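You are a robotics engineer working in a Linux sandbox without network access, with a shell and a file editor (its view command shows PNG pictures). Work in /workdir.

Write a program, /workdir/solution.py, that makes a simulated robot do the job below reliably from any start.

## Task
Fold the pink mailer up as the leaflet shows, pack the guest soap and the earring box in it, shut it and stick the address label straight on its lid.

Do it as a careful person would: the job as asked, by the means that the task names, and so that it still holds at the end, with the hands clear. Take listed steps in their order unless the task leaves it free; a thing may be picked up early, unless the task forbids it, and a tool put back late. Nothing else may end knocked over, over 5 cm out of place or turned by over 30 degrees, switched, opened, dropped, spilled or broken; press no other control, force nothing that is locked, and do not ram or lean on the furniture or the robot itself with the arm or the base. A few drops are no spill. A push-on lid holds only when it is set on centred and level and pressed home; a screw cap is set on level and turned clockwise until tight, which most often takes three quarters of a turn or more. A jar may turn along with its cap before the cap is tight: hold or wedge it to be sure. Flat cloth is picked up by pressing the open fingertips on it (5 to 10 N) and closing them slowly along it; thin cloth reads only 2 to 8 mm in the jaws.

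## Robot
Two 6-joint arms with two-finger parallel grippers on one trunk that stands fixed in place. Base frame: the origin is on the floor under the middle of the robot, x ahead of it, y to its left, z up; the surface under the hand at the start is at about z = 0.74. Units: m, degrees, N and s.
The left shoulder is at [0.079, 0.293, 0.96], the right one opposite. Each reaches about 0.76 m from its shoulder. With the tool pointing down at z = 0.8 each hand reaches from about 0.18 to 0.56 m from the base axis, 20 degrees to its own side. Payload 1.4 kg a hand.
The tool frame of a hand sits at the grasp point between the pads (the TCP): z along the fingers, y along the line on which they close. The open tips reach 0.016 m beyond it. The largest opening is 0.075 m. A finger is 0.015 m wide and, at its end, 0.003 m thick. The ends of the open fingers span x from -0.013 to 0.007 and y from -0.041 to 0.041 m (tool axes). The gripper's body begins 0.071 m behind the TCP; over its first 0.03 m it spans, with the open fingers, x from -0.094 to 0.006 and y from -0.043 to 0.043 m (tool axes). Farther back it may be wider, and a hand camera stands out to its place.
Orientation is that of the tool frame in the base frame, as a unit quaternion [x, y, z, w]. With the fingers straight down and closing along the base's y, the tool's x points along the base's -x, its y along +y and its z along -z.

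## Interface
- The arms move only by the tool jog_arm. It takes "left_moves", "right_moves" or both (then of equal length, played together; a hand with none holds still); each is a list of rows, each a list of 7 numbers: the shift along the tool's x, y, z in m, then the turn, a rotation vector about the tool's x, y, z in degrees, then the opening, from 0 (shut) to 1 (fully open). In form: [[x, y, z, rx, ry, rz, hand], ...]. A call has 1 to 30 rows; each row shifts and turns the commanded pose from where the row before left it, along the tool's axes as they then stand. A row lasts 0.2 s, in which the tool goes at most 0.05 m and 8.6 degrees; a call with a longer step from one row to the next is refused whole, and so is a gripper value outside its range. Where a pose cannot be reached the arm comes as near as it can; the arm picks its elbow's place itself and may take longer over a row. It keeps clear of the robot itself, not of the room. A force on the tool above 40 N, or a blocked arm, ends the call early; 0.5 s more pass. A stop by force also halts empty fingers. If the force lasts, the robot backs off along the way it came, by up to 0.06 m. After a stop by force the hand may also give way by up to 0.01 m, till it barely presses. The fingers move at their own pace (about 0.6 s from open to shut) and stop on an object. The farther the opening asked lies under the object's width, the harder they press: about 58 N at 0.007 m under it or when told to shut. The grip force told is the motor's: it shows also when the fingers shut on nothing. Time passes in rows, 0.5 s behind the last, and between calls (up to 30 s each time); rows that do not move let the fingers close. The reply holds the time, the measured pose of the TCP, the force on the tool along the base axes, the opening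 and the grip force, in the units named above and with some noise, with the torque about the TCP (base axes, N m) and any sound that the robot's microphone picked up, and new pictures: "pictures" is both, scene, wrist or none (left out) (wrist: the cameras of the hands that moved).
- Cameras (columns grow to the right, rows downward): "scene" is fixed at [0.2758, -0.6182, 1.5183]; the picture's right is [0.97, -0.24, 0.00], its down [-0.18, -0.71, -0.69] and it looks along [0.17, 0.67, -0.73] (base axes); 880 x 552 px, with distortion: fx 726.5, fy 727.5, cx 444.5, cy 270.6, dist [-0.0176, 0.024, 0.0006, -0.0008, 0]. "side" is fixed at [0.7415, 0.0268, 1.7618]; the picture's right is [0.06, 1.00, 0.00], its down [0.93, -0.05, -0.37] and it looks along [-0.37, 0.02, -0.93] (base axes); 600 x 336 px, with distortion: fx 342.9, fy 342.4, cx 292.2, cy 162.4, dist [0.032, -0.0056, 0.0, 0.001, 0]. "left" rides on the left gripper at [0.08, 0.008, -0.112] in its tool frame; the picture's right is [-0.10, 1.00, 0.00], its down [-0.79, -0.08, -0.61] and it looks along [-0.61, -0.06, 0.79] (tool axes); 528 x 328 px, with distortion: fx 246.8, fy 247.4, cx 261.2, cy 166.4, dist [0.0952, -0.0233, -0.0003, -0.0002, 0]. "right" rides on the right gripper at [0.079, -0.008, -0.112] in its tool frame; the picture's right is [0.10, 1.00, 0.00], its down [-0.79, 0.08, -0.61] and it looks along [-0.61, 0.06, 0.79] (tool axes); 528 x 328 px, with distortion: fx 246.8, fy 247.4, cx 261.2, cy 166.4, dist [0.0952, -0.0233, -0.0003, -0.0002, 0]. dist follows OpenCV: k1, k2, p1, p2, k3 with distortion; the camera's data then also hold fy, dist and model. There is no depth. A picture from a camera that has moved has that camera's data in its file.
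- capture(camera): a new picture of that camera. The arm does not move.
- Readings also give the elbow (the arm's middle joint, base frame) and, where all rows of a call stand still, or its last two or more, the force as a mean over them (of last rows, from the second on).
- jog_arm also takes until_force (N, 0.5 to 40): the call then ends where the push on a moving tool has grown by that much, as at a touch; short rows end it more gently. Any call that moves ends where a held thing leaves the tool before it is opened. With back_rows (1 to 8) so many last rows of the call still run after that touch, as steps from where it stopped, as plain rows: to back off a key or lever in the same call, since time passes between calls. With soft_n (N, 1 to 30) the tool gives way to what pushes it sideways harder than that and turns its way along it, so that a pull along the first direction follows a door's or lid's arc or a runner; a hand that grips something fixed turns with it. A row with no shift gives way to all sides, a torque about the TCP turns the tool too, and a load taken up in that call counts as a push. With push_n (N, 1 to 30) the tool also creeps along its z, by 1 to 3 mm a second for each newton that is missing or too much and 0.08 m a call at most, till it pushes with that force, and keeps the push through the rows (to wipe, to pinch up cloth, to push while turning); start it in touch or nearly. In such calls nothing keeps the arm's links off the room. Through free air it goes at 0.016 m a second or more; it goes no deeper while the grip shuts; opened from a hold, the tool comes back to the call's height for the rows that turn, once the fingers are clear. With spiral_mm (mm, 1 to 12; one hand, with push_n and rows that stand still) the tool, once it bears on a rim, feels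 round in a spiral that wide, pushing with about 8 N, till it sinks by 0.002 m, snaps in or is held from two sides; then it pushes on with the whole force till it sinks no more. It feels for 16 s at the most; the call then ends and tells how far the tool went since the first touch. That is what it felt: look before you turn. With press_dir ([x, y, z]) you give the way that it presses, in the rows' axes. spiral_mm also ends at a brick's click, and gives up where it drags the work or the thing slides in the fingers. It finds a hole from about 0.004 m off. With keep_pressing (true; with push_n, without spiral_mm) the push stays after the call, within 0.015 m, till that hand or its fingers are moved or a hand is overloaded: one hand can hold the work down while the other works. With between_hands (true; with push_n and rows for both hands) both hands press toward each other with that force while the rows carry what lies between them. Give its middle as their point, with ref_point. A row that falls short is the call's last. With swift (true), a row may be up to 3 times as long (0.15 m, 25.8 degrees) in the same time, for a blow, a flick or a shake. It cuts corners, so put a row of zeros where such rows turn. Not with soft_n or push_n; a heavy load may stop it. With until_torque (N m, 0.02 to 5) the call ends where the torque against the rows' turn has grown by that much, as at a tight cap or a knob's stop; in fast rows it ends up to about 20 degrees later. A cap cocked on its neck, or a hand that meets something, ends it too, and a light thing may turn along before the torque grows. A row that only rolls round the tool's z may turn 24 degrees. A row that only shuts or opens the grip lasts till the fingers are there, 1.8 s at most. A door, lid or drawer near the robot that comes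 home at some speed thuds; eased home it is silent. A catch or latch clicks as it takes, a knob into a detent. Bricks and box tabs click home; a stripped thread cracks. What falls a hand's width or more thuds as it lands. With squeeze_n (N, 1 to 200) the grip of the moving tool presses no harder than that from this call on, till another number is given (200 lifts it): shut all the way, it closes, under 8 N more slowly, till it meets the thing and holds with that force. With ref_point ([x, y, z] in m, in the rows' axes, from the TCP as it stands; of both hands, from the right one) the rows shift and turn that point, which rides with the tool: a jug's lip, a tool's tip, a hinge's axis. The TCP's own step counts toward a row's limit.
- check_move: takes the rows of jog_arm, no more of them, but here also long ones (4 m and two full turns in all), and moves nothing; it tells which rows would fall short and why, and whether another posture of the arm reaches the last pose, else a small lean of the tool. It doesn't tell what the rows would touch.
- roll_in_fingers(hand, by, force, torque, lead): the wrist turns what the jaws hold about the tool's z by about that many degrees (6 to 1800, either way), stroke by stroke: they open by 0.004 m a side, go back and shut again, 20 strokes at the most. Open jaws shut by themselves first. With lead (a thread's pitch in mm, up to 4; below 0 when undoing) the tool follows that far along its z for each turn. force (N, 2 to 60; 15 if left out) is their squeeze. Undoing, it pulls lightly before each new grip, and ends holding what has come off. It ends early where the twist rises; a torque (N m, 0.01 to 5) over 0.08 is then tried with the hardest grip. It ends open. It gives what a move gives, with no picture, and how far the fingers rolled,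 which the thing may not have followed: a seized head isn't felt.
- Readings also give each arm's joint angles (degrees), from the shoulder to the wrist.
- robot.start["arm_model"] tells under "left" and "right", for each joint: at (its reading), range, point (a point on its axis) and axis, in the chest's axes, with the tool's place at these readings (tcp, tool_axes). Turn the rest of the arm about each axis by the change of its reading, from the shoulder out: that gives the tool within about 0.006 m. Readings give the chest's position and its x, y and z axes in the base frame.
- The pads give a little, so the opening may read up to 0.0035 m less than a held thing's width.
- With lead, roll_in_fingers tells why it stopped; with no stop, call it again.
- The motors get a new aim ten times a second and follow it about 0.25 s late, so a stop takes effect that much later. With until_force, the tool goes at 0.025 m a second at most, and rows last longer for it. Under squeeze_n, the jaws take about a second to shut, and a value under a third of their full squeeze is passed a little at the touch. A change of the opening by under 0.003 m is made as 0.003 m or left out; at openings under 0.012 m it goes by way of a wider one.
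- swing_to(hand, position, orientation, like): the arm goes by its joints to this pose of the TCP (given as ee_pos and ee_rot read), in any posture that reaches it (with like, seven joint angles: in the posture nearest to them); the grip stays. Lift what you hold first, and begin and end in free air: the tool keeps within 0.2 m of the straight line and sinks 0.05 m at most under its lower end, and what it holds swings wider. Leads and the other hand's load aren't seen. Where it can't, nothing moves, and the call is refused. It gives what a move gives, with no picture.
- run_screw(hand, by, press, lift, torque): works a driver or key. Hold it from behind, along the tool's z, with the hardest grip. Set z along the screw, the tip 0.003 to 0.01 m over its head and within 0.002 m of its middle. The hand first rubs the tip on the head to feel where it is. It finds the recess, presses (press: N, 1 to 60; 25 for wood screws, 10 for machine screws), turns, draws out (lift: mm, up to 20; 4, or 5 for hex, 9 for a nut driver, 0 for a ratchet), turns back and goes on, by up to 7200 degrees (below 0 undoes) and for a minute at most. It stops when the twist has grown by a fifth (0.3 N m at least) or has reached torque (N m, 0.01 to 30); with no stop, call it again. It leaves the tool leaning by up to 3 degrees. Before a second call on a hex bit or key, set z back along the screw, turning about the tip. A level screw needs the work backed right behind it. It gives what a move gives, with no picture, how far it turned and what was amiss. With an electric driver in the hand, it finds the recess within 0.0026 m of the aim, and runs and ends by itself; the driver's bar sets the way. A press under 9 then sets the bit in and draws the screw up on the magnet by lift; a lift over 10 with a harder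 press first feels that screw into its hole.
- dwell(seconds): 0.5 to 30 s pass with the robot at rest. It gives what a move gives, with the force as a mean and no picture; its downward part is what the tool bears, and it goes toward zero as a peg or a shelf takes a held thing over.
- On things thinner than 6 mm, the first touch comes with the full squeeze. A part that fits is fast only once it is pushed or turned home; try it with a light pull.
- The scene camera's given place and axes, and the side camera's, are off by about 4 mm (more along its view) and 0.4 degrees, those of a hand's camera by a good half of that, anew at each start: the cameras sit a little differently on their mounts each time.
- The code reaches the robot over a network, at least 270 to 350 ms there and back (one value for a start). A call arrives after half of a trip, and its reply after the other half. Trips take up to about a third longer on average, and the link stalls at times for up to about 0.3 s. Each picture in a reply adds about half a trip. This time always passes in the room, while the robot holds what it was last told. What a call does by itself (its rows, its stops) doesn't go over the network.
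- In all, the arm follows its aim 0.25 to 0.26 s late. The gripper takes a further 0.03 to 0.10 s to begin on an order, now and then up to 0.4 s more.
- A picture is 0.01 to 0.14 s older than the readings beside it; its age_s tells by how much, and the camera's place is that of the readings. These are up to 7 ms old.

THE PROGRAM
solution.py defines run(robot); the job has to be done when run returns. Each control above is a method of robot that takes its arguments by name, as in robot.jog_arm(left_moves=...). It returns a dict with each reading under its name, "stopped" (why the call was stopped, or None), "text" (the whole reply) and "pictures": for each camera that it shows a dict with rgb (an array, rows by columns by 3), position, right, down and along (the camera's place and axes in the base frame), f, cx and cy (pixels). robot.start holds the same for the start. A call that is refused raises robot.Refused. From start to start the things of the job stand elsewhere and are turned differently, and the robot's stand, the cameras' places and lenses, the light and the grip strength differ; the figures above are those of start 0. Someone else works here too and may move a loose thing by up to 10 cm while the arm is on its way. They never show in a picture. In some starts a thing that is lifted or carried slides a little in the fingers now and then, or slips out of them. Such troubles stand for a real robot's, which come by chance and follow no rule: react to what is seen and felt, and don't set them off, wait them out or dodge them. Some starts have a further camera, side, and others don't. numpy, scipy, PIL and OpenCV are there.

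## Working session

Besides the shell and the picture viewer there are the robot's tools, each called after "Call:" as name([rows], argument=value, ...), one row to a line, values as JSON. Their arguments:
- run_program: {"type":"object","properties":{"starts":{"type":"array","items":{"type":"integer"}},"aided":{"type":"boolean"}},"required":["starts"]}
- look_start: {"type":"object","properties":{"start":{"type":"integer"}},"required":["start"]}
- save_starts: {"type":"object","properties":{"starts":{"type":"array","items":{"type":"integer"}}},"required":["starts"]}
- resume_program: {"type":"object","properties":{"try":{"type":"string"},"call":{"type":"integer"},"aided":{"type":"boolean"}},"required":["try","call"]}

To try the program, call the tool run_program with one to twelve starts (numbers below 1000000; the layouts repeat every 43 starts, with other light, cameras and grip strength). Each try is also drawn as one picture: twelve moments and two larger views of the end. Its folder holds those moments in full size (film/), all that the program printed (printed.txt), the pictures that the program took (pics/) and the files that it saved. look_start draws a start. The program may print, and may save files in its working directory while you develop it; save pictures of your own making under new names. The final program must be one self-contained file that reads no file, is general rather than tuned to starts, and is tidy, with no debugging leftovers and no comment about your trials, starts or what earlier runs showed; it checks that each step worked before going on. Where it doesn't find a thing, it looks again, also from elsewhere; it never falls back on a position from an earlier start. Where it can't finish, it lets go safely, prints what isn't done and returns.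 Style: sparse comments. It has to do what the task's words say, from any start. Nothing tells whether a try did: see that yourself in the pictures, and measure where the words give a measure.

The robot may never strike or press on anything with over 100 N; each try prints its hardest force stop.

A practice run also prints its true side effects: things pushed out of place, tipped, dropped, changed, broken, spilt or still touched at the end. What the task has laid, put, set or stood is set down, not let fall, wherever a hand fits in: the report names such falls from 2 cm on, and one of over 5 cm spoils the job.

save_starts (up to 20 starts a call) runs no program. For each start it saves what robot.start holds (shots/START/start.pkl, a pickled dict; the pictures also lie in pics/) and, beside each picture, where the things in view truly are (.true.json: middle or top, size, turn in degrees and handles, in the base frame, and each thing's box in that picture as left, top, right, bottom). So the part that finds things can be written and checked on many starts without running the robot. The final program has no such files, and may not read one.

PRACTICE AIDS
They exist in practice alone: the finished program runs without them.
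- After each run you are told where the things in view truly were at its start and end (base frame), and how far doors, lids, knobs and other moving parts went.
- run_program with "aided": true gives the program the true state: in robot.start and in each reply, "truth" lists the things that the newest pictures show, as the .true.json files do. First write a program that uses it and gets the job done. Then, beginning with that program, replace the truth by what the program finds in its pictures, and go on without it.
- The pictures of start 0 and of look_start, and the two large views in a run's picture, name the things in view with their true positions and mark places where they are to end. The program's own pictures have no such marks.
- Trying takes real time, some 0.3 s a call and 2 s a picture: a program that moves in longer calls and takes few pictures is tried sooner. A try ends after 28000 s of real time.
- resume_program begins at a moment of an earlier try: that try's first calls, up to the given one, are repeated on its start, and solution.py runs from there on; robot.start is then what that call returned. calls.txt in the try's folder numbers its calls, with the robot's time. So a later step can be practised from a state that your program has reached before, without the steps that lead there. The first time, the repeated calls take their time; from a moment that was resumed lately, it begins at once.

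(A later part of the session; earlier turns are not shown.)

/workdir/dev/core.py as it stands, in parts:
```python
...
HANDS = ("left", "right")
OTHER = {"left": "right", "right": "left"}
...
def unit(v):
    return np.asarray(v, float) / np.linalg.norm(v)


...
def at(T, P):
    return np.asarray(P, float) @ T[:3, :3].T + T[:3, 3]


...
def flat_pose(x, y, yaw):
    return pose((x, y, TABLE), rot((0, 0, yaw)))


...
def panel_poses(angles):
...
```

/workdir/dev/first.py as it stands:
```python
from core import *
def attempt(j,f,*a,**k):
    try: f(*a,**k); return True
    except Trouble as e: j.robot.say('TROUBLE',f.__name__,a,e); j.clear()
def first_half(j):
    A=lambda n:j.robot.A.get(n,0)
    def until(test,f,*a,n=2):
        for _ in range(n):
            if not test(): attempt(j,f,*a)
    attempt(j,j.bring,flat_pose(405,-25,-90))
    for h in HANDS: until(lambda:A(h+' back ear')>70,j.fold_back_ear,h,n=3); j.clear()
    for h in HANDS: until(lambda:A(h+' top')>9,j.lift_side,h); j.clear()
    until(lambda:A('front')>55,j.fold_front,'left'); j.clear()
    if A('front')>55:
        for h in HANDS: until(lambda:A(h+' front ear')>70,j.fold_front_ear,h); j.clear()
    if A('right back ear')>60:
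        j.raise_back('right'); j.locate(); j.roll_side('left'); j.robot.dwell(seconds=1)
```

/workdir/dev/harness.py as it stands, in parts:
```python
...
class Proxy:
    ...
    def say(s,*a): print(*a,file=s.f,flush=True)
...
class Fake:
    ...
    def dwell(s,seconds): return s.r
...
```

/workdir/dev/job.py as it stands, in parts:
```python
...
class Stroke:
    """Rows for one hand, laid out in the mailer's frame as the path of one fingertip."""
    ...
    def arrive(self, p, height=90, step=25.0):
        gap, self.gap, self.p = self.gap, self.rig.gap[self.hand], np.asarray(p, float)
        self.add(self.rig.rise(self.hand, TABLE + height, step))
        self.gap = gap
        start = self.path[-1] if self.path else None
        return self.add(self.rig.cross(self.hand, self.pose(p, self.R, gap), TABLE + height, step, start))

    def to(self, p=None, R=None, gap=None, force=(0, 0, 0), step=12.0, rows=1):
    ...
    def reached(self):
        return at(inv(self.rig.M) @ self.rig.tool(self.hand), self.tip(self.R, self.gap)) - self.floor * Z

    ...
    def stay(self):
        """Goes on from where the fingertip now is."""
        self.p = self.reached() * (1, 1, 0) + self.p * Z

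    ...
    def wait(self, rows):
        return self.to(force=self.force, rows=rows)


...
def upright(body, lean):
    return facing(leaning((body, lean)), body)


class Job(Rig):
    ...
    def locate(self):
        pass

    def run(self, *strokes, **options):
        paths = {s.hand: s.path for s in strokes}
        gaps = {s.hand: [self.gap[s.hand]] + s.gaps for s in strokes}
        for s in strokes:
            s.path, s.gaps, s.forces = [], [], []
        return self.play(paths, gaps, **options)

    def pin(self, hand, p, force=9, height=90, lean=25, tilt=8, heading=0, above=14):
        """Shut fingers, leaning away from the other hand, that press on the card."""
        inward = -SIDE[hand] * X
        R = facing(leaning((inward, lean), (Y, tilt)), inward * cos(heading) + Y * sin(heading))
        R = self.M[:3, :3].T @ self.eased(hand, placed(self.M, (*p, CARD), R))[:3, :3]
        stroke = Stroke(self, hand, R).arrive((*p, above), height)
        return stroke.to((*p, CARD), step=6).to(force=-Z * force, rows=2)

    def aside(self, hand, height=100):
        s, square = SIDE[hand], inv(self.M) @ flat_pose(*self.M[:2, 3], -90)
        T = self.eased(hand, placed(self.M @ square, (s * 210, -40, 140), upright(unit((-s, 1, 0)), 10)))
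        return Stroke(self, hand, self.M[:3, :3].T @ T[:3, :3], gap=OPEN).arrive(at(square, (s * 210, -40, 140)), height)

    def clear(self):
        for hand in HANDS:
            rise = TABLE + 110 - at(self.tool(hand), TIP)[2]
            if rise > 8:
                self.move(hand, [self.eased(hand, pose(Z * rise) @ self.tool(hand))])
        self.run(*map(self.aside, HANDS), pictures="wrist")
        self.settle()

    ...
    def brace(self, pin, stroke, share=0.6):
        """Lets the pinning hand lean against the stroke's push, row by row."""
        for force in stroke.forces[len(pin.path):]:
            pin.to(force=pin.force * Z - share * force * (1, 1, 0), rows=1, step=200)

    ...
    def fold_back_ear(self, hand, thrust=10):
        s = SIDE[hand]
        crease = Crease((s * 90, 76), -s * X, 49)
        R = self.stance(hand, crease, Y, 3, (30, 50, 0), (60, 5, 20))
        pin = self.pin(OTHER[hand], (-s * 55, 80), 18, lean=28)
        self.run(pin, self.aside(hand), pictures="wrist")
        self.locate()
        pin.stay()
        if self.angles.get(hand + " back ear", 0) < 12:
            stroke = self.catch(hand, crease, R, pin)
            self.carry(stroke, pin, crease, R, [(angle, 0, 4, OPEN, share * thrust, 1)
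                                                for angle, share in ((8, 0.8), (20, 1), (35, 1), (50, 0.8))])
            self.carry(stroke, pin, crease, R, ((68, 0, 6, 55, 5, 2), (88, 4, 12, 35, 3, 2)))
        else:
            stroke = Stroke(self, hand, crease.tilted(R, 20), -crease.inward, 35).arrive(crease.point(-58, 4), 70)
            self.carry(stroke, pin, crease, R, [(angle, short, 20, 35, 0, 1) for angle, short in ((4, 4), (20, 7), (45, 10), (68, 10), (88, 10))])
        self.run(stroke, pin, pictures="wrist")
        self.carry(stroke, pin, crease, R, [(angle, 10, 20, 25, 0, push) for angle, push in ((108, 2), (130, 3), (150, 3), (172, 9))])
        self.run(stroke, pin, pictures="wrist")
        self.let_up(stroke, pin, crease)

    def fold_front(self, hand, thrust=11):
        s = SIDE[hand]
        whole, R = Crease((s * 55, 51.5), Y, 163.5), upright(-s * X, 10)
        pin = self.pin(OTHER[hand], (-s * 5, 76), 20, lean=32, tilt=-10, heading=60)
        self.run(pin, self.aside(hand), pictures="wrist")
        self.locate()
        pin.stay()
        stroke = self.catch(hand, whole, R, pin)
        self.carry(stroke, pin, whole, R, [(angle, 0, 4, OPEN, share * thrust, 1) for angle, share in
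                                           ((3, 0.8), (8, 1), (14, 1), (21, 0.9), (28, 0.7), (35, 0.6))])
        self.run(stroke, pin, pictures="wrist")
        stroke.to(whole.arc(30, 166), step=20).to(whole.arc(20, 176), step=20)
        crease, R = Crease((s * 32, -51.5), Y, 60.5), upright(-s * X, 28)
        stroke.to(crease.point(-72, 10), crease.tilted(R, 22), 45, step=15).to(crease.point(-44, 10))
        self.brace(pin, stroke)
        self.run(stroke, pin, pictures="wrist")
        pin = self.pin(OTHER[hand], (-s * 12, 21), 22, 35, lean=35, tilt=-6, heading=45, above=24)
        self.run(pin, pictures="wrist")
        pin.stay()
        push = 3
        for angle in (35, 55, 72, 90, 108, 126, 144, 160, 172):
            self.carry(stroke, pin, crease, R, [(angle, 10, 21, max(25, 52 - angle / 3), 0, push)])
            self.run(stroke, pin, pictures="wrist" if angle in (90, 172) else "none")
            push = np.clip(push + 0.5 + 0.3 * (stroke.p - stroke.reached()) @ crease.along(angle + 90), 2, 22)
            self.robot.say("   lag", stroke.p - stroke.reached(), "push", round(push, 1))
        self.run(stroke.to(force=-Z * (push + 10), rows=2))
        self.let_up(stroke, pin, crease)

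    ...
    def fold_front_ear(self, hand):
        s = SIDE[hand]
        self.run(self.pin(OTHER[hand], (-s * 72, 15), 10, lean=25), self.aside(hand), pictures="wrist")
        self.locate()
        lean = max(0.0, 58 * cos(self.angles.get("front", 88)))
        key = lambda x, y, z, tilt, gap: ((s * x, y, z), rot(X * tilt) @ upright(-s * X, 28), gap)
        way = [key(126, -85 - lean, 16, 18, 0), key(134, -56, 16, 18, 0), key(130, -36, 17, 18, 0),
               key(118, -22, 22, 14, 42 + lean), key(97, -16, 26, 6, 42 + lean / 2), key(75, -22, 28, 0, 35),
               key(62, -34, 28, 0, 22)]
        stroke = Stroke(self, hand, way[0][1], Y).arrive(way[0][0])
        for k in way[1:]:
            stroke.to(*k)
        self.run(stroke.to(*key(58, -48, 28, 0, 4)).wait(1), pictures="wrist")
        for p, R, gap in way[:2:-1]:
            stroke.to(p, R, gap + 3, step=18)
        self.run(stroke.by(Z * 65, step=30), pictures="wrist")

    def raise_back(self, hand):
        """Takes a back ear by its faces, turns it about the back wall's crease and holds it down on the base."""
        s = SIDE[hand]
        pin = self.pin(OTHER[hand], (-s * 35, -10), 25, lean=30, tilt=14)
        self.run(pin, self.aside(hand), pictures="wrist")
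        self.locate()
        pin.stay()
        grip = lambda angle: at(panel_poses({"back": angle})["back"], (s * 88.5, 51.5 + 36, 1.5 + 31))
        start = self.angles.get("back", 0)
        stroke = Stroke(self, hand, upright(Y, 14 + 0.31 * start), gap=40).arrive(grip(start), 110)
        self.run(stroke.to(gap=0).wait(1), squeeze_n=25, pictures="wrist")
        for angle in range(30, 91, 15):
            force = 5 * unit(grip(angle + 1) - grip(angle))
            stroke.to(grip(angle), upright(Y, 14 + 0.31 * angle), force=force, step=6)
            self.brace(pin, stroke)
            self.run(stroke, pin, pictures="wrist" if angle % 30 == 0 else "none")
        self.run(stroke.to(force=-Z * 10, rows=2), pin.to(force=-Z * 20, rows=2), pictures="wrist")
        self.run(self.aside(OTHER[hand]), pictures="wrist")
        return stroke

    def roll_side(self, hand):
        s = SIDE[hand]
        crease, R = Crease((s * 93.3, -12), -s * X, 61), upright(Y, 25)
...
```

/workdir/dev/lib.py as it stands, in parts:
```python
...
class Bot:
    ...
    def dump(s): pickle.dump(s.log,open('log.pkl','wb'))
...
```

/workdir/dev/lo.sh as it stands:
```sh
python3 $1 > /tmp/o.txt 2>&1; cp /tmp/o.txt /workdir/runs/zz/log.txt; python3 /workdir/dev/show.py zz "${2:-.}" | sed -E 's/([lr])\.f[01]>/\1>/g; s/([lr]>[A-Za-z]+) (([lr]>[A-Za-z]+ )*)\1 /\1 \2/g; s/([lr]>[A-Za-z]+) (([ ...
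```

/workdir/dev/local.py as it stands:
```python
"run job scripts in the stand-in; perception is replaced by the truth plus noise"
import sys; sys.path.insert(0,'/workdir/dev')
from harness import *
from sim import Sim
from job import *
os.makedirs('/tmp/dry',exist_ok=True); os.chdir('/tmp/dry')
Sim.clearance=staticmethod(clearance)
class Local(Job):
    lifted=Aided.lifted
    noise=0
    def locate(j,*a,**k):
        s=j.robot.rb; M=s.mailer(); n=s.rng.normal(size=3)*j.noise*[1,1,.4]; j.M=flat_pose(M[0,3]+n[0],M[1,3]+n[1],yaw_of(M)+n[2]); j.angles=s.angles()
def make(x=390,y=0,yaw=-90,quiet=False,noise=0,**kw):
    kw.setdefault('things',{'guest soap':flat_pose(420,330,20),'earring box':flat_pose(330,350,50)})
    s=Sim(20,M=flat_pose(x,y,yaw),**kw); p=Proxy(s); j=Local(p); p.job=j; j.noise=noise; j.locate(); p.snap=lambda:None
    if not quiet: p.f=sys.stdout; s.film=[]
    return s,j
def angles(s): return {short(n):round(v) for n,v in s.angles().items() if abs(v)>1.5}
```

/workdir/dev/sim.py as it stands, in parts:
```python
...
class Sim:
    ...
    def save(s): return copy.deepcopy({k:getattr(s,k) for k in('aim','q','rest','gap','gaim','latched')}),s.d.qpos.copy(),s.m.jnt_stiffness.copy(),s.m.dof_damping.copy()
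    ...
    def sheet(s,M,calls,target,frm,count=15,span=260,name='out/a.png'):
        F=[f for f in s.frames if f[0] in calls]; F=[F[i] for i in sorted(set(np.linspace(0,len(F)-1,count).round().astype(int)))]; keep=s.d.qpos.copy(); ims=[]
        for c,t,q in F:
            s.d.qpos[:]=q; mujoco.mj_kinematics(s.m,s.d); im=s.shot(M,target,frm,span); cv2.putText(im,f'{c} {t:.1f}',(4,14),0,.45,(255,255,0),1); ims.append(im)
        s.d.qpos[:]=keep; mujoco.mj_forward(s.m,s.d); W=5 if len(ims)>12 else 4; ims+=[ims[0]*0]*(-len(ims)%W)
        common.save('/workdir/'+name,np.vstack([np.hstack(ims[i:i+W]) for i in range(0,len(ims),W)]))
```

```bash
cd /workdir && python3 - <<'E'
p='/workdir/dev/job.py'; s=open(p).read()
s=s.replace('''            push = np.clip(push + 0.5''','''            self.locate()
            pin.stay()
            push = np.clip(push + 0.5''')
open(p,'w').write(s)
p='/workdir/dev/first.py'; s=open(p).read()
s=s.replace('''    for h in HANDS: until(lambda:A(h+' back ear')>70,j.fold_back_ear,h,n=3); j.clear()
''','').replace('''    if A('front')>55:
''','''    for h in HANDS[::-1]: until(lambda:A(h+' back ear')>70,j.fold_back_ear,h,n=3); j.clear()
    if A('front')>55:
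''').replace("flat_pose(405,-25,-90)","flat_pose(410,-25,-90)")
open(p,'w').write(s)
E
cat > /tmp/a.py <<'E'
import sys; sys.path.insert(0,'/workdir/dev')
from local import *
from first import *
s,j=make(410,-25,-90)
first_half(j)
import pickle; pickle.dump((s.save(),),open('/tmp/st.pkl','wb'))
n=len(s.film)
s.sheet(j.M,range(n-13,n+1),(-40,0,40),(-0.35,-1,0.6),count=20,span=420)
E
time sh dev/lo.sh /tmp/a.py 'fold_back|front_ear|raise|roll|NEAR|FORCE|palm|cam|link|TROUB|lift_side' | cut -c1-200
```

```text
== zz
1 5s lift_side:270 l[-209 -38 142] F[0 0 0] w75 r[48 18 5] F[0 0 15] w-2 M(0,-0,-0)  r>base 
2 9s catch:188 l[-191 24 3] F[0 0 11] w75 M(-0,0,0)  l>table r>base 
3 12s lift_side:275 l[-143 25 63] F[-2 0 2] w75 r[47 18 6] F[0 0 16] w-2 M(0,0,-0)  l>LI l>table r>base LI=48 LT=23
4 14s lift_side:278 l[-148 26 80] F[0 0 0] w75 r[47 18 6] F[0 0 16] w-2 M(0,0,-0)  l>LI r>base LI=21 LT=8
5 17s lift_side:270 l[-208 -39 140] F[0 0 0] w75 r[47 17 5] F[0 0 15] w-2 M(2,-3,-0)  r>base 
6 21s catch:188 l[-190 24 3] F[0 0 11] w75 M(-0,0,0)  l>table r>base 
7 24s lift_side:275 l[-135 27 62] F[-1 0 -1] w75 r[43 21 6] F[0 0 15] w-2 M(-0,0,-0)  l>LI l>table r>base LI=34 LT=23 LW=17
8 26s lift_side:278 l[-146 25 81] F[0 0 0] w75 r[43 21 6] F[0 0 16] w-2 M(-0,0,-0)  l>LI r>base LI=21 LT=8 LW=5
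9 27s clear:171 l[-146 27 108 ] F[0 0 0] w75 M(-0,0,-0)  r>base 
10 29s clear:171 r[43 23 109] F[0 0 0] w-2 M(1,-2,-0)  r>base 
12 35s lift_side:270 l[-48 18 5] F[0 0 15] w-2 r[204 -33 140] F[0 0 0] w75 M(1,-2,-0)  l>base 
13 38s catch:188 r[188 24 3] F[0 0 11] w75 M(0,0,0)  l>base r>table 
14 42s lift_side:275 l[-48 20 6] F[-1 0 16] w-2 r[144 24 61] F[2 0 3] w75 M(-0,0,0)  l>base r>RI r>table RI=54 RT=15
15 43s lift_side:278 l[-49 20 6] F[0 0 16] w-2 r[148 26 81] F[0 0 0] w75 M(-0,0,0)  l>base r>RI RI=25 RT=6
16 47s lift_side:270 l[-46 17 5] F[0 0 15] w-2 r[208 -38 140] F[0 0 0] w75 M(-3,-4,0)  l>base 
17 51s catch:188 r[188 24 3] F[0 0 11] w75 M(0,0,-0)  l>base r>table 
18 54s lift_side:275 l[-42 21 6] F[0 0 15] w-2 r[135 26 60] F[1 0 -1] w75 M(0,0,0)  l>base r>RI r>table RI=38 RT=23 RW=14
19 56s lift_side:278 l[-42 21 6] F[0 0 16] w-2 r[146 25 81] F[0 0 0] w75 M(0,0,0)  l>base r>RI RI=25 RT=8 RW=4
20 57s clear:171 l[-41 23 109] F[0 0 0] w-2 M(-3,-4,0)  l>base 
23 64s fold_front:239 l[-204 -35 140] F[0 0 0] w75 r[6 79 4] F[0 0 20] w-2 M(-3,-4,0)  r>back 
24 68s catch:188 l[-51 -83 3] F[0 0 13] w75 M(-0,-0,0)  l>table r>back 
25 72s fold_front:245 l[-53 -44 96] F[-1 -6 2] w75 r[9 80 4] F[0 3 21] w-2 M(-1,9,-1,t31)  l>front l>table r>back B=32 F=6
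26 77s fold_front:250 l[-27 -80 20] F[0 -2 0] w45 r[9 80 4] F[0 0 21] w-2 M(-1,2,-1,t11)  l>front r>back B=11 F=0
27 80s fold_front:252 r[10 24 5] F[0 0 23] w-2 M(2,4,-1)  l>front r>back r>base F=18
28 82s fold_front:257 l[-29 -77 37 ] F[0 -3 -3] w40 r[10 24 5] F[0 1 24] w-2 M(2,4,-1)  l>front r>base F=35
   lag [2.1 6.1 2.3] push 5.1
29 83s fold_front:257 l[-28 -71 48] F[-3 -7 2] w34 r[7 20 5] F[0 3 24] w-2 M(0,0,-0)  l>front r>base F=52
   lag [1.3 6.2 2.3] push 7.6
30 84s fold_front:257 l[-28 -51 58] F[0 -4 -4] w28 r[7 19 5] F[0 4 25] w-2 M(0,0,-0)  l>front r>base F=77 LW=2 RW=2
   lag [ 0.4 -3.7 -2. ] push 6.8
31 85s fold_front:257 l[-28 -36 61] F[1 -5 -1] w25 r[7 18 5] F[0 4 25] w-2 M(-0,0,-0)  l>front r>base F=97
   lag [ 0.3 -5.  -2.3] push 5.8
32 87s fold_front:257 l[-28 -21 58] F[1 -5 1] w25 r[7 17 5] F[0 3 24] w-2 M(-0,0,-0)  l>front r>base F=113 LW=0 RW=0
   lag [ 0.2 -3.6 -2.1] push 5.5
33 88s fold_front:257 l[-27 -9 51] F[0 -4 4] w25 r[7 16 5] F[0 3 24] w-2 M(-0,0,-0)  l>front r>base F=128
   lag [ 0.1 -2.2 -2.1] push 5.8
34 89s fold_front:257 l[-27 1 41] F[-3 -6 10] w25 r[7 16 5] F[0 3 22] w-2 M(0,0,-0)  l>front r>base F=143
   lag [-0.4 -0.2 -3.2] push 7.1
35 90s fold_front:257 l[-26 7 29] F[-2 -6 15] w25 r[7 15 5] F[1 2 24] w-2 M(0,0,-0)  l>front r>base F=158
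   lag [-1.1  0.3 -4. ] push 8.7
36 92s fold_front:257 l[-25 10 21] F[-4 -6 22] w25 r[7 15 5 ] F[1 2 24] w-2 M(0,0,-0)  l>front r>base r>front F=167
   lag [-2.1  0.1 -6.3] push 11.1
37 93s fold_front:262 l[-24 10 18] F[0 -1 24] w24 M(0,0,-0)  l>front r>base r>front F=171
38 96s let_up:212 l[-24 -69 90] F[0 0 0] w25 r[6 16 5] F[0 1 23] w-2 M(0,0,-0)  l>front r>base r>front F=89 LW=2 RW=2
39 97s clear:171 l[-23 -68 109] F[0 0 0] w25 M(0,0,-0)  r>base 
40 99s clear:171 r[7 18 107] F[0 0 0] w-2 M(9,3,0,t11)  r>base 
42 105s fold_back_ear:219 l[-53 78 6] F[0 0 18] w-2 r[205 -29 140] F[0 0 0] w75 M(9,3,0,t11)  l>back 
43 108s catch:188 r[107 76 3] F[0 0 10] w75 M(0,0,-0,t11)  l>back r>table 
44 112s fold_back_ear:230 l[-61 75 6] F[-1 0 20] w-2 r[80 76 53] F[4 1 11] w35 M(-0,0,0,t11)  l>back r>RBE r>table RBE=80
45 114s fold_back_ear:232 l[-60 75 6] F[0 0 18] w-2 r[34 76 14] F[1 0 10] w25 M(-0,0,0,t11)  l>back r>RBE RBE=173
46 117s let_up:212 l[-61 75 6] F[0 0 19] w-2 r[102 79 74] F[0 0 0] w25 M(-0,0,0,t11)  l>back r>RBE RBE=90
47 118s clear:171 l[-61 78 108] F[0 0 0] w-2 M(-4,-5,1,t11)  l>back 
50 125s fold_back_ear:219 l[-203 -40 140] F[0 0 0] w75 r[53 78 6] F[0 0 18] w-2 M(-4,-5,1,t11)  r>RBE r>back RBE=87
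51 129s catch:188 l[-108 77 4] F[0 0 10] w75 M(0,0,0,t11)  l>table r>RBE r>back 
52 133s fold_back_ear:230 l[-81 77 53] F[-4 -1 10] w35 r[56 82 6] F[1 -1 20] w-2 M(0,0,-0,t11)  l>LBE l>table r>RBE r>back LBE=80
53 135s fold_back_ear:232 l[-35 77 14] F[-1 -1 9] w25 r[56 82 6] F[0 0 18] w-2 M(1,0,-0,t11)  l>LBE r>RBE r>back LBE=173
54 137s let_up:212 l[-104 81 74] F[0 0 0] w25 r[56 82 6] F[0 0 19] w-2 M(1,0,-0,t11)  l>LBE r>RBE r>back LBE=90
55 138s clear:171 l[-103 82 108] F[0 0 0] w25 M(1,0,-0,t11)  r>RBE r>back 
56 140s clear:171 r[58 85 108] F[0 0 0] w-2 M(6,-7,-1,t11)  r>RBE r>back RBE=90
58 146s fold_front_ear:282 l[-205 -42 140] F[0 0 0] w75 r[70 13 6] F[0 0 10] w-2 M(6,-8,-1)  r>base 
59 153s fold_front_ear:292 l[-71 -57 26] F[-6 -1 3] w6 M(4,-3,2)  l>LFE l>front r>base F=91 LFE=172 LW=5
60 154s fold_front_ear:292 l[-70 -56 26] F[-5 -1 1] w6 M(4,-3,2)  l>LFE l>front r>base 
61 157s fold_front_ear:295 l[-111 -46 83] F[0 0 0] w46 M(5,-3,3)  l>LFE l>front r>base F=89 LFE=90
62 158s clear:171 l[-110 -44 109] F[0 0 0] w46 M(5,-3,3)  r>base 
63 160s clear:171 r[64 24 109] F[0 0 0] w-2 M(5,-2,3,t11)  r>base 
65 166s fold_front_ear:282 l[-70 13 6] F[0 0 10] w-2 r[205 -29 140] F[0 0 0] w75 M(5,-4,3)  l>base l>LFE 
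66 173s fold_front_ear:292 r[68 -56 26] F[5 -1 0] w6 M(-4,-3,-2)  l>base r>RFE r>front F=91 RFE=173 RW=4
67 174s fold_front_ear:292 r[67 -56 26] F[4 0 0] w6 M(-4,-3,-2)  l>base r>RFE r>front 
68 177s fold_front_ear:295 r[111 -45 84] F[0 0 0] w46 M(-5,-4,-3)  l>base r>RFE r>front F=89 RFE=90
69 179s clear:171 l[-74 23 109] F[0 0 0] w-2 M(-4,-4,-2,t11)  l>base l>LFE 
72 186s raise_back:301 l[-33 -11 6] F[0 0 26] w-2 r[203 -39 141] F[0 0 0] w75 M(-4,-5,-2)  l>base l>front 
73 190s raise_back:307 r[90 84 42] F[2 -1 0] w2 M(0,-0,-0)  l>base r>RBE 
74 191s raise_back:312 l[-27 -8 6] F[1 -4 26] w-2 r[92 71 47] F[-4 5 0] w2 M(1,-2,-1)  l>base r>RBE B=21
75 193s raise_back:312 l[-27 -8 6] F[0 -3 26] w-2 r[94 59 50] F[5 4 1] w2 M(2,-4,-2)  l>base r>RBE B=30
76 195s raise_back:312 l[-27 -8 6] F[0 -3 26] w-2 r[95 49 51] F[4 4 3] w2 M(2,-5,-3)  l>base r>RBE B=37
77 196s raise_back:312 l[-27 -8 6] F[0 -3 26] w-2 r[94 41 50 ] F[2 4 6] w2 M(2,-6,-3)  l>base r>RBE B=45
78 198s raise_back:312 l[-28 -8 6] F[0 -3 27] w-2 r[94 34 48] F[1 6 5] w2 M(1,-6,-3)  l>base r>RBE B=52
79 199s raise_back:313 l[-28 -8 6] F[-1 0 22] w-2 r[93 32 46] F[3 0 14] w2 M(1,-6,-3)  l>base r>RBE 
80 203s raise_back:314 l[-204 -38 140] F[0 0 0] w75 M(-2,-12,-1)  l>base l>front r>RBE 
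81 206s roll_side:321 l[-236 -8 9] F[0 0 0] w-2 M(-0,-4,-0)  r>RBE B=47
82 211s roll_side:325 l[-84 -9 52] F[-4 -2 2] w54 M(14,-20,2)  l>LW l>LI r>RBE B=36 LI=43 LT=72 LW=54 RBE=93
83 215s roll_side:328 l[-76 -6 33] F[0 0 1] w27 M(7,-24,0)  l>LT l>LW l>LI r>RBE B=31 LI=94 LT=60 LW=87 RBE=91
84 217s roll_side:329 l[-88 -7 30] F[1 -1 6] w7 M(3,-26,-0)  l>LW l>LI l>LT r>RBE B=29 LI=134 LT=45 LW=91
85 219s roll_side:330 l[-83 -12 86] F[1 -2 -2] w28 M(-5,-34,3,t10)  l>LW l>LI l>LT r>RBE LI=90 LT=42 LW=82 RBE=98 RW=10
86 220s first_half:17 l[-86 -13 86] F[2 -1 -2] w28 r[88 32 36] F[-3 2 5] w2 M(0,-35,3,t8)  l>LW l>LI r>RBE B=27 LI=84 LW=77 RW=8
real	0m39.871s
user	0m38.523s
sys	0m0.126s
```

```bash
cd /workdir && python3 - <<'E'
p='/workdir/dev/job.py'; s=open(p).read()
s=s.replace("pin = self.pin(OTHER[hand], (-s * 55, 80), 18, lean=28)","pin = self.pin(OTHER[hand], (-s * 36, 82), 20, lean=24)")
s=s.replace("self.run(self.pin(OTHER[hand], (-s * 72, 15), 10, lean=25)","self.run(self.pin(OTHER[hand], (-s * 35, 15), 20, lean=24, above=22)")
s=s.replace("pin = self.pin(OTHER[hand], (-s * 35, -10), 25, lean=30, tilt=14)","pin = self.pin(OTHER[hand], (-s * 25, -5), 24, lean=26, tilt=10, above=24)")
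old=s[s.index("        start = self.angles.get(\"back\", 0)"):s.index("        self.run(self.aside(OTHER[hand]), pictures=\"wrist\")\n        return stroke")]
new='''        start = self.angles.get("back", 0)
        turned = lambda angle: upright(Y, np.interp(angle, (10, 90), (5, 48)))
        stroke = Stroke(self, hand, turned(start), gap=40).arrive(grip(start), 110)
        self.run(stroke.to(gap=0).wait(1), squeeze_n=25, pictures="wrist")
        push = 5
        for angle in (30, 48, 64, 78, 90):
            ahead = unit(grip(angle + 1) - grip(angle))
            stroke.to(grip(angle), turned(angle), force=push * ahead, step=8)
            self.brace(pin, stroke)
            self.run(stroke, pin, pictures="wrist" if angle in (48, 90) else "none")
            push = np.clip(push + 0.5 + 0.3 * (stroke.p - stroke.reached()) @ ahead, 2, 18)
            self.robot.say("   lag", stroke.p - stroke.reached(), "push", round(push, 1))
        self.run(stroke.to(force=-Z * 20, rows=3), pin.to(force=-Z * 20, rows=3), pictures="wrist")
'''
s=s.replace(old,new); open(p,'w').write(s)
E
cat > /tmp/a.py <<'E'
import sys; sys.path.insert(0,'/workdir/dev')
from local import *
from first import *
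s,j=make(410,-25,-90,spin=0.003,noslip=2)
first_half(j)
n=len(s.film)
s.sheet(j.M,range(n-13,n+1),(-40,0,40),(-0.35,-1,0.6),count=20,span=420)
E
time sh dev/lo.sh /tmp/a.py 'raise|roll|NEAR|FORCE|palm|cam|link|TROUB' | grep -v '^   lag'| cut -c1-200
```

```text
== zz
1 5s lift_side:270 l[-209 -38 142] F[0 0 0] w75 r[48 18 5] F[0 0 14] w-2 M(0,-0,0)  r>base 
2 9s catch:188 l[-191 24 3] F[0 0 10] w75 M(0,0,-0)  l>table r>base 
3 12s lift_side:275 l[-143 24 63 ] F[-2 -1 2] w75 r[47 18 5] F[1 0 17] w-2 M(-1,-0,0)  l>LI l>table r>base LI=51 LT=21
4 14s lift_side:278 l[-148 25 80] F[0 0 0] w75 r[47 18 5] F[0 0 17] w-2 M(-0,-0,0)  l>LI r>base LI=23 LT=8
5 17s lift_side:270 l[-208 -39 140] F[0 0 0] w75 r[47 17 5] F[0 0 14] w-2 M(2,-4,0)  r>base 
6 21s catch:188 l[-190 24 3] F[0 0 10] w75 M(0,-0,-0)  l>table r>base 
7 24s lift_side:275 l[-135 27 62] F[-1 0 -1] w75 r[44 22 6] F[0 0 16] w-2 M(-1,0,0)  l>LI l>table r>base LI=35 LT=22 LW=18
8 26s lift_side:278 l[-147 25 81] F[0 0 0] w75 r[44 22 6] F[0 0 17] w-2 M(-1,0,-0)  l>LI r>base LI=23 LT=8 LW=5
9 27s clear:171 l[-146 27 108 ] F[0 0 0] w75 M(-1,0,-0)  r>base 
10 29s clear:171 r[44 23 109] F[0 0 0] w-2 M(1,-2,-0)  r>base 
12 35s lift_side:270 l[-48 18 5] F[0 0 14] w-2 r[204 -35 140] F[0 0 0] w75 M(1,-2,-0)  l>base 
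13 38s catch:188 r[188 24 3] F[-1 1 10] w75 M(-0,-0,-0)  l>base r>table 
14 42s lift_side:275 l[-48 20 5] F[-1 0 17] w-2 r[144 22 61] F[2 -1 3] w75 M(0,-1,-1)  l>base r>RI r>table RI=55 RT=16
15 43s lift_side:278 l[-48 20 5] F[0 0 17] w-2 r[148 25 81] F[0 0 0] w75 M(0,-1,-1)  l>base r>RI RI=26 RT=6
16 47s lift_side:270 l[-47 18 6] F[0 0 14] w-2 r[208 -39 140] F[0 0 0] w75 M(-4,-6,-1)  l>base 
17 51s catch:188 r[188 24 3] F[-1 1 10] w75 M(-0,-0,-0)  l>base r>table 
18 54s lift_side:275 l[-42 23 6] F[0 0 16] w-2 r[135 27 60] F[1 0 -1] w75 M(1,0,-0)  l>base r>RI r>table RI=38 RT=22 RW=15
19 56s lift_side:278 l[-42 23 6] F[0 0 16] w-2 r[146 25 81] F[0 0 0] w75 M(1,0,-0)  l>base r>RI RI=26 RT=7 RW=4
20 57s clear:171 l[-42 24 109] F[0 0 0] w-2 M(-1,-3,-0)  l>base 
23 64s fold_front:239 l[-203 -36 140] F[0 0 0] w75 r[6 79 4] F[0 0 20] w-2 M(-1,-3,-0)  r>back 
24 68s catch:188 l[-51 -83 3] F[0 0 12] w75 M(-0,-0,-0)  l>table r>back 
25 72s fold_front:245 l[-61 -47 96] F[-3 -6 3] w75 r[7 80 4] F[0 3 21] w-2 M(-1,6,-1,t31)  l>front l>table r>back B=32 F=6
26 77s fold_front:250 l[-26 -83 19] F[1 -3 1] w45 r[7 80 4] F[0 0 22] w-2 M(-1,-1,-1,t10)  l>front r>back B=11 F=0
27 80s fold_front:252 r[10 24 5] F[0 0 23] w-2 M(2,1,-1)  l>front r>back r>base F=22
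28 82s fold_front:257 l[-29 -76 37] F[1 -2 -4] w40 r[10 24 5] F[0 1 25] w-2 M(1,1,-1)  l>front r>base F=39
29 83s fold_front:257 l[-26 -65 50] F[2 -3 -3] w34 r[8 23 5] F[0 2 25] w-2 M(2,-0,0)  l>front r>base F=59
30 84s fold_front:257 l[-32 -58 54] F[-4 -6 2] w28 r[7 23 5] F[0 2 23] w-2 M(-3,0,-1)  l>front r>base F=69
31 85s fold_front:257 l[-27 -46 57] F[2 -7 -2] w25 r[10 24 5] F[0 4 24] w-2 M(2,1,0)  l>front r>base F=84 RW=1
32 87s fold_front:257 l[-30 -24 55] F[-1 -6 -2] w25 r[7 23 5] F[0 5 21] w-2 M(-2,0,-0)  l>front r>base F=111 LW=0
33 88s fold_front:257 l[-31 -11 48] F[1 -6 2] w25 r[9 22 5] F[0 4 22] w-2 M(-2,-0,-1)  l>front r>base F=129
34 89s fold_front:257 l[-30 -1 38] F[-3 -7 10] w25 r[11 23 5] F[-1 4 22] w-2 M(-1,-0,-1)  l>front r>base F=144
35 90s fold_front:257 l[-29 5 27] F[-1 -6 16] w25 r[11 23 5] F[1 3 24] w-2 M(0,0,-0)  l>front r>base F=159
36 92s fold_front:257 l[-28 8 17] F[-2 -5 20] w25 r[10 23 5] F[0 2 24] w-2 M(1,1,-0)  l>front r>base F=171
37 93s fold_front:262 l[-28 7 16] F[-2 -3 29] w25 M(1,-0,-0)  l>front r>base F=173
38 96s let_up:212 l[-24 -69 90] F[0 0 0] w25 r[9 22 5] F[0 1 23] w-2 M(-0,-2,-1)  l>front r>base F=90 LW=2
39 97s clear:171 l[-23 -68 109] F[0 0 0] w25 M(-0,-2,-1)  r>base 
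40 99s clear:171 r[10 24 107] F[0 0 0] w-2 M(8,1,-1,t11)  r>base 
42 105s fold_back_ear:219 l[-34 80 5] F[0 0 19] w-2 r[206 -20 140] F[0 0 0] w75 M(8,1,-1,t11)  l>back 
43 109s catch:188 r[107 76 3] F[0 0 10] w75 M(-0,0,0,t11)  l>back r>table 
44 113s fold_back_ear:230 l[-43 78 5] F[-1 0 22] w-2 r[78 70 53] F[3 0 11] w35 M(-3,-5,-3,t11)  l>back r>RBE r>table NEAR (19, 'body', 'finger', 9) RBE=86
45 115s fold_back_ear:232 l[-43 78 5] F[0 0 21] w-2 r[35 74 14] F[1 -1 9] w25 M(-3,-4,-4,t11)  l>back r>RBE RBE=173
46 117s let_up:212 l[-43 78 5] F[0 0 22] w-2 r[102 79 74] F[0 0 0] w25 M(-3,-4,-4,t11)  l>back r>RBE RBE=90
47 119s clear:171 l[-43 80 109] F[0 0 0] w-2 M(-7,-10,-3,t11)  l>back 
50 126s fold_back_ear:219 l[-200 -54 140] F[0 0 0] w75 r[34 80 5] F[0 0 19] w-2 M(-7,-11,-3,t11)  r>back 
51 129s catch:188 l[-107 76 3] F[0 0 9] w75 M(0,0,-0,t11)  l>table r>back 
52 133s fold_back_ear:230 l[-77 74 47] F[-2 0 2] w35 r[34 93 5] F[1 0 21] w-2 M(-3,-1,-1,t11)  l>LBE l>table r>back NEAR (8, 'finger', 'body', 9) LBE=89
53 135s fold_back_ear:232 l[-40 75 13] F[-2 0 10] w25 r[34 93 5] F[0 0 21] w-2 M(-3,2,-1,t11)  l>LBE r>back NEAR (31, 'body', 'body', 4) LBE=173
54 137s let_up:212 l[-104 79 73] F[0 0 0] w25 r[34 93 5] F[0 0 22] w-2 M(-3,1,-1,t11)  l>LBE r>back LBE=90
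55 138s clear:171 l[-104 81 108] F[0 0 0] w25 M(-3,1,-1,t11)  r>back 
56 140s clear:171 r[34 94 109] F[0 0 0] w-2 M(2,-6,-2,t11)  r>back 
58 146s fold_front_ear:282 l[-197 -70 140] F[0 0 0] w75 r[33 14 5] F[0 0 21] w-2 M(2,-7,-2)  r>base 
59 153s fold_front_ear:292 l[-62 -49 28] F[-1 1 -1] w13 M(1,0,0)  l>LFE l>front r>base NEAR (26, 'finger', 'body', 29) F=88 LFE=165 LW=5
60 154s fold_front_ear:292 l[-59 -51 28] F[3 1 -4] w6 M(3,0,1)  l>LFE l>front r>base NEAR (26, 'finger', 'body', 0) F=90 LFE=173
61 157s fold_front_ear:295 l[-111 -44 83] F[0 0 0] w45 M(3,-0,2)  l>LFE l>front r>base NEAR (28, 'finger', 'body', 0) LFE=90
62 158s clear:171 l[-110 -43 109] F[0 0 0] w45 M(3,-0,2)  r>base 
63 160s clear:171 r[26 22 109] F[0 0 0] w-2 M(7,-4,2,t11)  r>base 
65 167s fold_front_ear:282 l[-33 13 5] F[0 1 18] w-2 r[207 3 140] F[0 0 0] w75 M(7,-5,2)  l>base 
66 174s fold_front_ear:292 r[72 -47 28 ] F[15 1 19] w6 M(7,0,2)  l>base r>RFE r>front NEAR (31, 'body', 'finger', 27) RFE=173 RW=4
67 177s fold_front_ear:295 r[113 -43 84] F[0 0 0] w45 M(11,1,3)  l>base r>front r>RFE RFE=90
68 179s clear:171 l[-39 22 109] F[0 0 0] w-2 M(9,-2,3,t11)  l>base 
71 187s raise_back:301 l[-23 -7 5] F[0 0 24] w-2 r[207 -3 141] F[0 0 0] w75 M(9,-3,3)  l>base l>front 
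72 190s raise_back:308 r[90 83 42] F[0 1 6] w2 M(0,1,0)  l>base r>RBE 
73 192s raise_back:314 l[-30 -4 5] F[0 -3 25] w-2 r[90 70 46 ] F[2 3 -1] w2 M(1,-5,0)  l>base r>RBE B=21
74 194s raise_back:314 l[-29 -4 5] F[1 -3 24] w-2 r[92 54 49] F[3 4 0] w2 M(0,-11,-1)  l>base r>RBE B=31
75 196s raise_back:314 l[-30 -4 5] F[0 -2 25] w-2 r[91 46 51] F[0 4 2] w2 M(0,-11,-1)  l>base r>RBE B=41
76 198s raise_back:314 l[-30 -4 5] F[0 -3 25] w-2 r[91 39 51] F[3 4 7] w2 M(-0,-10,-1)  l>base r>RBE B=49
77 199s raise_back:314 l[-30 -3 5] F[1 -2 21] w-2 r[90 32 51] F[7 -2 21] w2 M(-1,-10,-1)  l>base r>RBE B=57
78 201s raise_back:317 l[-30 -3 5] F[0 0 21] w-2 r[90 33 51] F[0 -3 28] w2 M(-1,-10,-1)  l>base r>RBE 
79 204s raise_back:318 l[-199 -54 140] F[0 0 0] w75 M(-1,-10,-1)  l>base r>RBE NEAR (30, 'body', 'j4', 3) 
80 208s roll_side:325 l[-236 -8 9 ] F[0 0 0] w-2 M(-0,-0,0)  r>RBE 
81 213s roll_side:329 l[-80 -9 55] F[-2 0 1] w54 M(0,-2,0)  l>LI r>RBE LBE=92 LI=36 LT=47 LW=90
82 216s roll_side:332 l[-82 -4 34 ] F[-1 1 3] w27 M(-1,-1,0)  l>LW l>LI r>RBE LI=98 LT=54
83 218s roll_side:333 l[-91 -5 33] F[-3 0 1] w7 M(-1,-2,0)  l>LT l>LW l>LI r>RBE B=59 LBE=90 LI=132 LT=47
84 221s roll_side:334 l[-79 -7 87 ] F[3 0 -5] w28 M(-3,-2,2,t10)  l>LW l>LI l>LT r>RBE LBE=84 LI=94 LT=35 LW=82 RBE=97 RW=11
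85 222s first_half:17 l[-79 -7 87] F[3 0 -5] w28 r[88 44 49 ] F[2 0 23] w4 M(-3,-2,2,t10)  l>LW l>LI r>RBE 
real	1m2.150s
user	1m0.455s
sys	0m0.190s
```

```bash
cd /workdir && python3 - <<'E'
p='/workdir/dev/job.py'; s=open(p).read()
s=s.replace("pin = self.pin(OTHER[hand], (-s * 36, 82), 20, lean=24)","pin = self.pin(OTHER[hand], (-s * 46, 82), 20, lean=30)")
s=s.replace("self.run(self.pin(OTHER[hand], (-s * 35, 15), 20, lean=24, above=22)","self.run(self.pin(OTHER[hand], (-s * 48, 20), 20, lean=27, above=22)")
s=s.replace('''        grip = lambda angle: at(panel_poses({"back": angle})["back"], (s * 88.5, 51.5 + 36, 1.5 + 31))
''','')
s=s.replace('''        turned = lambda angle: upright(Y, np.interp(angle, (10, 90), (5, 48)))
''','''        turned = lambda angle: upright(Y, np.interp(angle, (10, 90), (3, 45)))
        pivot = lambda angle: at(panel_poses({"back": angle})["back"], (s * 88.5, 51.5 + 32, 1.5 + 41))
        grip = lambda angle: pivot(angle) + 9 * turned(angle)[:, 2]
''')
s=s.replace("ahead = unit(grip(angle + 1) - grip(angle))","ahead = unit(pivot(angle + 1) - pivot(angle))")
s=s.replace("self.run(stroke.to(force=-Z * 20, rows=3), pin.to(force=-Z * 20, rows=3), pictures=\"wrist\")","self.run(stroke.to(force=stroke.force - Z * 12, rows=3), pictures=\"wrist\")\n        self.run(stroke.to(force=-Z * 20 - 2 * Y, rows=3), pin.to(force=-Z * 20, rows=3), pictures=\"wrist\")")
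s=s.replace("pin = self.pin(OTHER[hand], (-s * 25, -5), 24, lean=26, tilt=10, above=24)","pin = self.pin(OTHER[hand], (-s * 30, -2), 24, lean=28, tilt=8, above=24)")
open(p,'w').write(s)
E
cat > /tmp/a.py <<'E'
import sys; sys.path.insert(0,'/workdir/dev')
from local import *
from first import *
s,j=make(410,-25,-90,spin=0.002,impratio=100,angles={'front':90,'back':11,'left back ear':92,'right back ear':92,'left front ear':92,'right front ear':92,'left top':14,'right top':14,'left inner':8,'right inner':8})
j.raise_back('right'); j.locate(); j.roll_side('left'); j.robot.dwell(seconds=1)
n=len(s.film)
s.sheet(j.M,range(n-13,n+1),(-20,0,50),(-0.35,-1,0.6),count=20,span=420)
E
time sh dev/lo.sh /tmp/a.py | cut -c1-200
```

```text
== zz
1 5s raise_back:301 l[-28 -4 6] F[0 0 24] w-2 r[208 -39 140] F[0 0 0] w75 M(-0,-1,-0)  l>base B=10 F=90 LBE=92 LFE=92 LI=8 LT=14 RBE=92 RFE=92 RI=8 RT=14
2 9s raise_back:309 r[90 76 41] F[0 0 2] w2 M(0,0,0)  l>base r>RBE RBE=90
3 11s raise_back:315 l[-28 -3 6] F[0 -3 26] w-2 r[90 67 45] F[0 5 0] w2 M(0,-0,-0)  l>base r>RBE B=22
   lag [-1.6 -0.5  0.8] push 5.7
4 13s raise_back:315 l[-28 -3 6] F[0 -4 26] w-2 r[91 55 47] F[1 6 2] w2 M(0,-1,-1)  l>base r>RBE B=33
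   lag [-2.4 -4.1 -0.3] push 7.4
5 15s raise_back:315 l[-28 -3 5] F[0 -4 26] w-2 r[91 45 47 ] F[2 6 6] w2 M(0,-2,-1)  l>base r>RBE B=44
   lag [-2.3 -7.2 -3.5] push 10.3
6 17s raise_back:315 l[-28 -3 5] F[1 -4 23] w-2 r[91 37 45] F[1 1 21] w2 M(0,-2,-1)  l>base r>RBE B=54
   lag [-2.1 -8.9 -7.4] push 14.3
7 19s raise_back:315 l[-28 -3 5] F[1 -4 23] w-2 r[90 29 42] F[1 -3 31] w2 M(0,-2,-1)  l>base r>RBE B=64
   lag [ -1.8  -8.7 -10.9] push 18.0
8 21s raise_back:318 r[90 17 32] F[0 -1 35] w2 M(0,-2,-1)  l>base r>RBE r>RFE FORCE 42 B=78
9 22s raise_back:319 l[-28 -3 5] F[0 0 21] w-2 r[90 17 31] F[2 -8 32] w2 M(0,-2,-1)  l>base r>RBE r>RFE 
10 26s raise_back:320 l[-204 -35 140] F[0 0 0] w75 M(0,-2,-1)  l>base r>RBE r>RFE 
11 29s roll_side:327 l[-236 -8 9 ] F[0 0 0] w-2 M(-0,-0,0)  r>RBE r>RFE F=92
12 34s roll_side:331 l[-79 -8 57] F[-1 -1 1] w54 M(0,-1,0)  l>LI r>RBE r>RFE LI=26 LT=54 LW=90
13 38s roll_side:334 l[-81 -5 34] F[-1 0 3] w27 M(0,-1,0)  l>LW l>LI r>RBE r>RFE LI=86 LT=65
14 40s roll_side:335 l[-90 -5 32] F[-1 -2 6] w7 M(0,-1,0)  l>LT l>LW l>LI r>RBE r>RFE LBE=90 LFE=90 LI=128 LT=52
15 42s roll_side:336 l[-88 -6 88] F[0 0 0] w27 M(-0,-3,1)  l>LW l>LI l>LT r>RBE r>RFE LBE=92 LI=67 LT=35 LW=45
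16 43s l[-88 -6 88 ] F[0 0 0] w27 r[89 22 29] F[0 4 18] w2 M(-0,-3,1)  r>RBE r>RFE 
real	0m16.977s
user	0m16.503s
sys	0m0.181s
```

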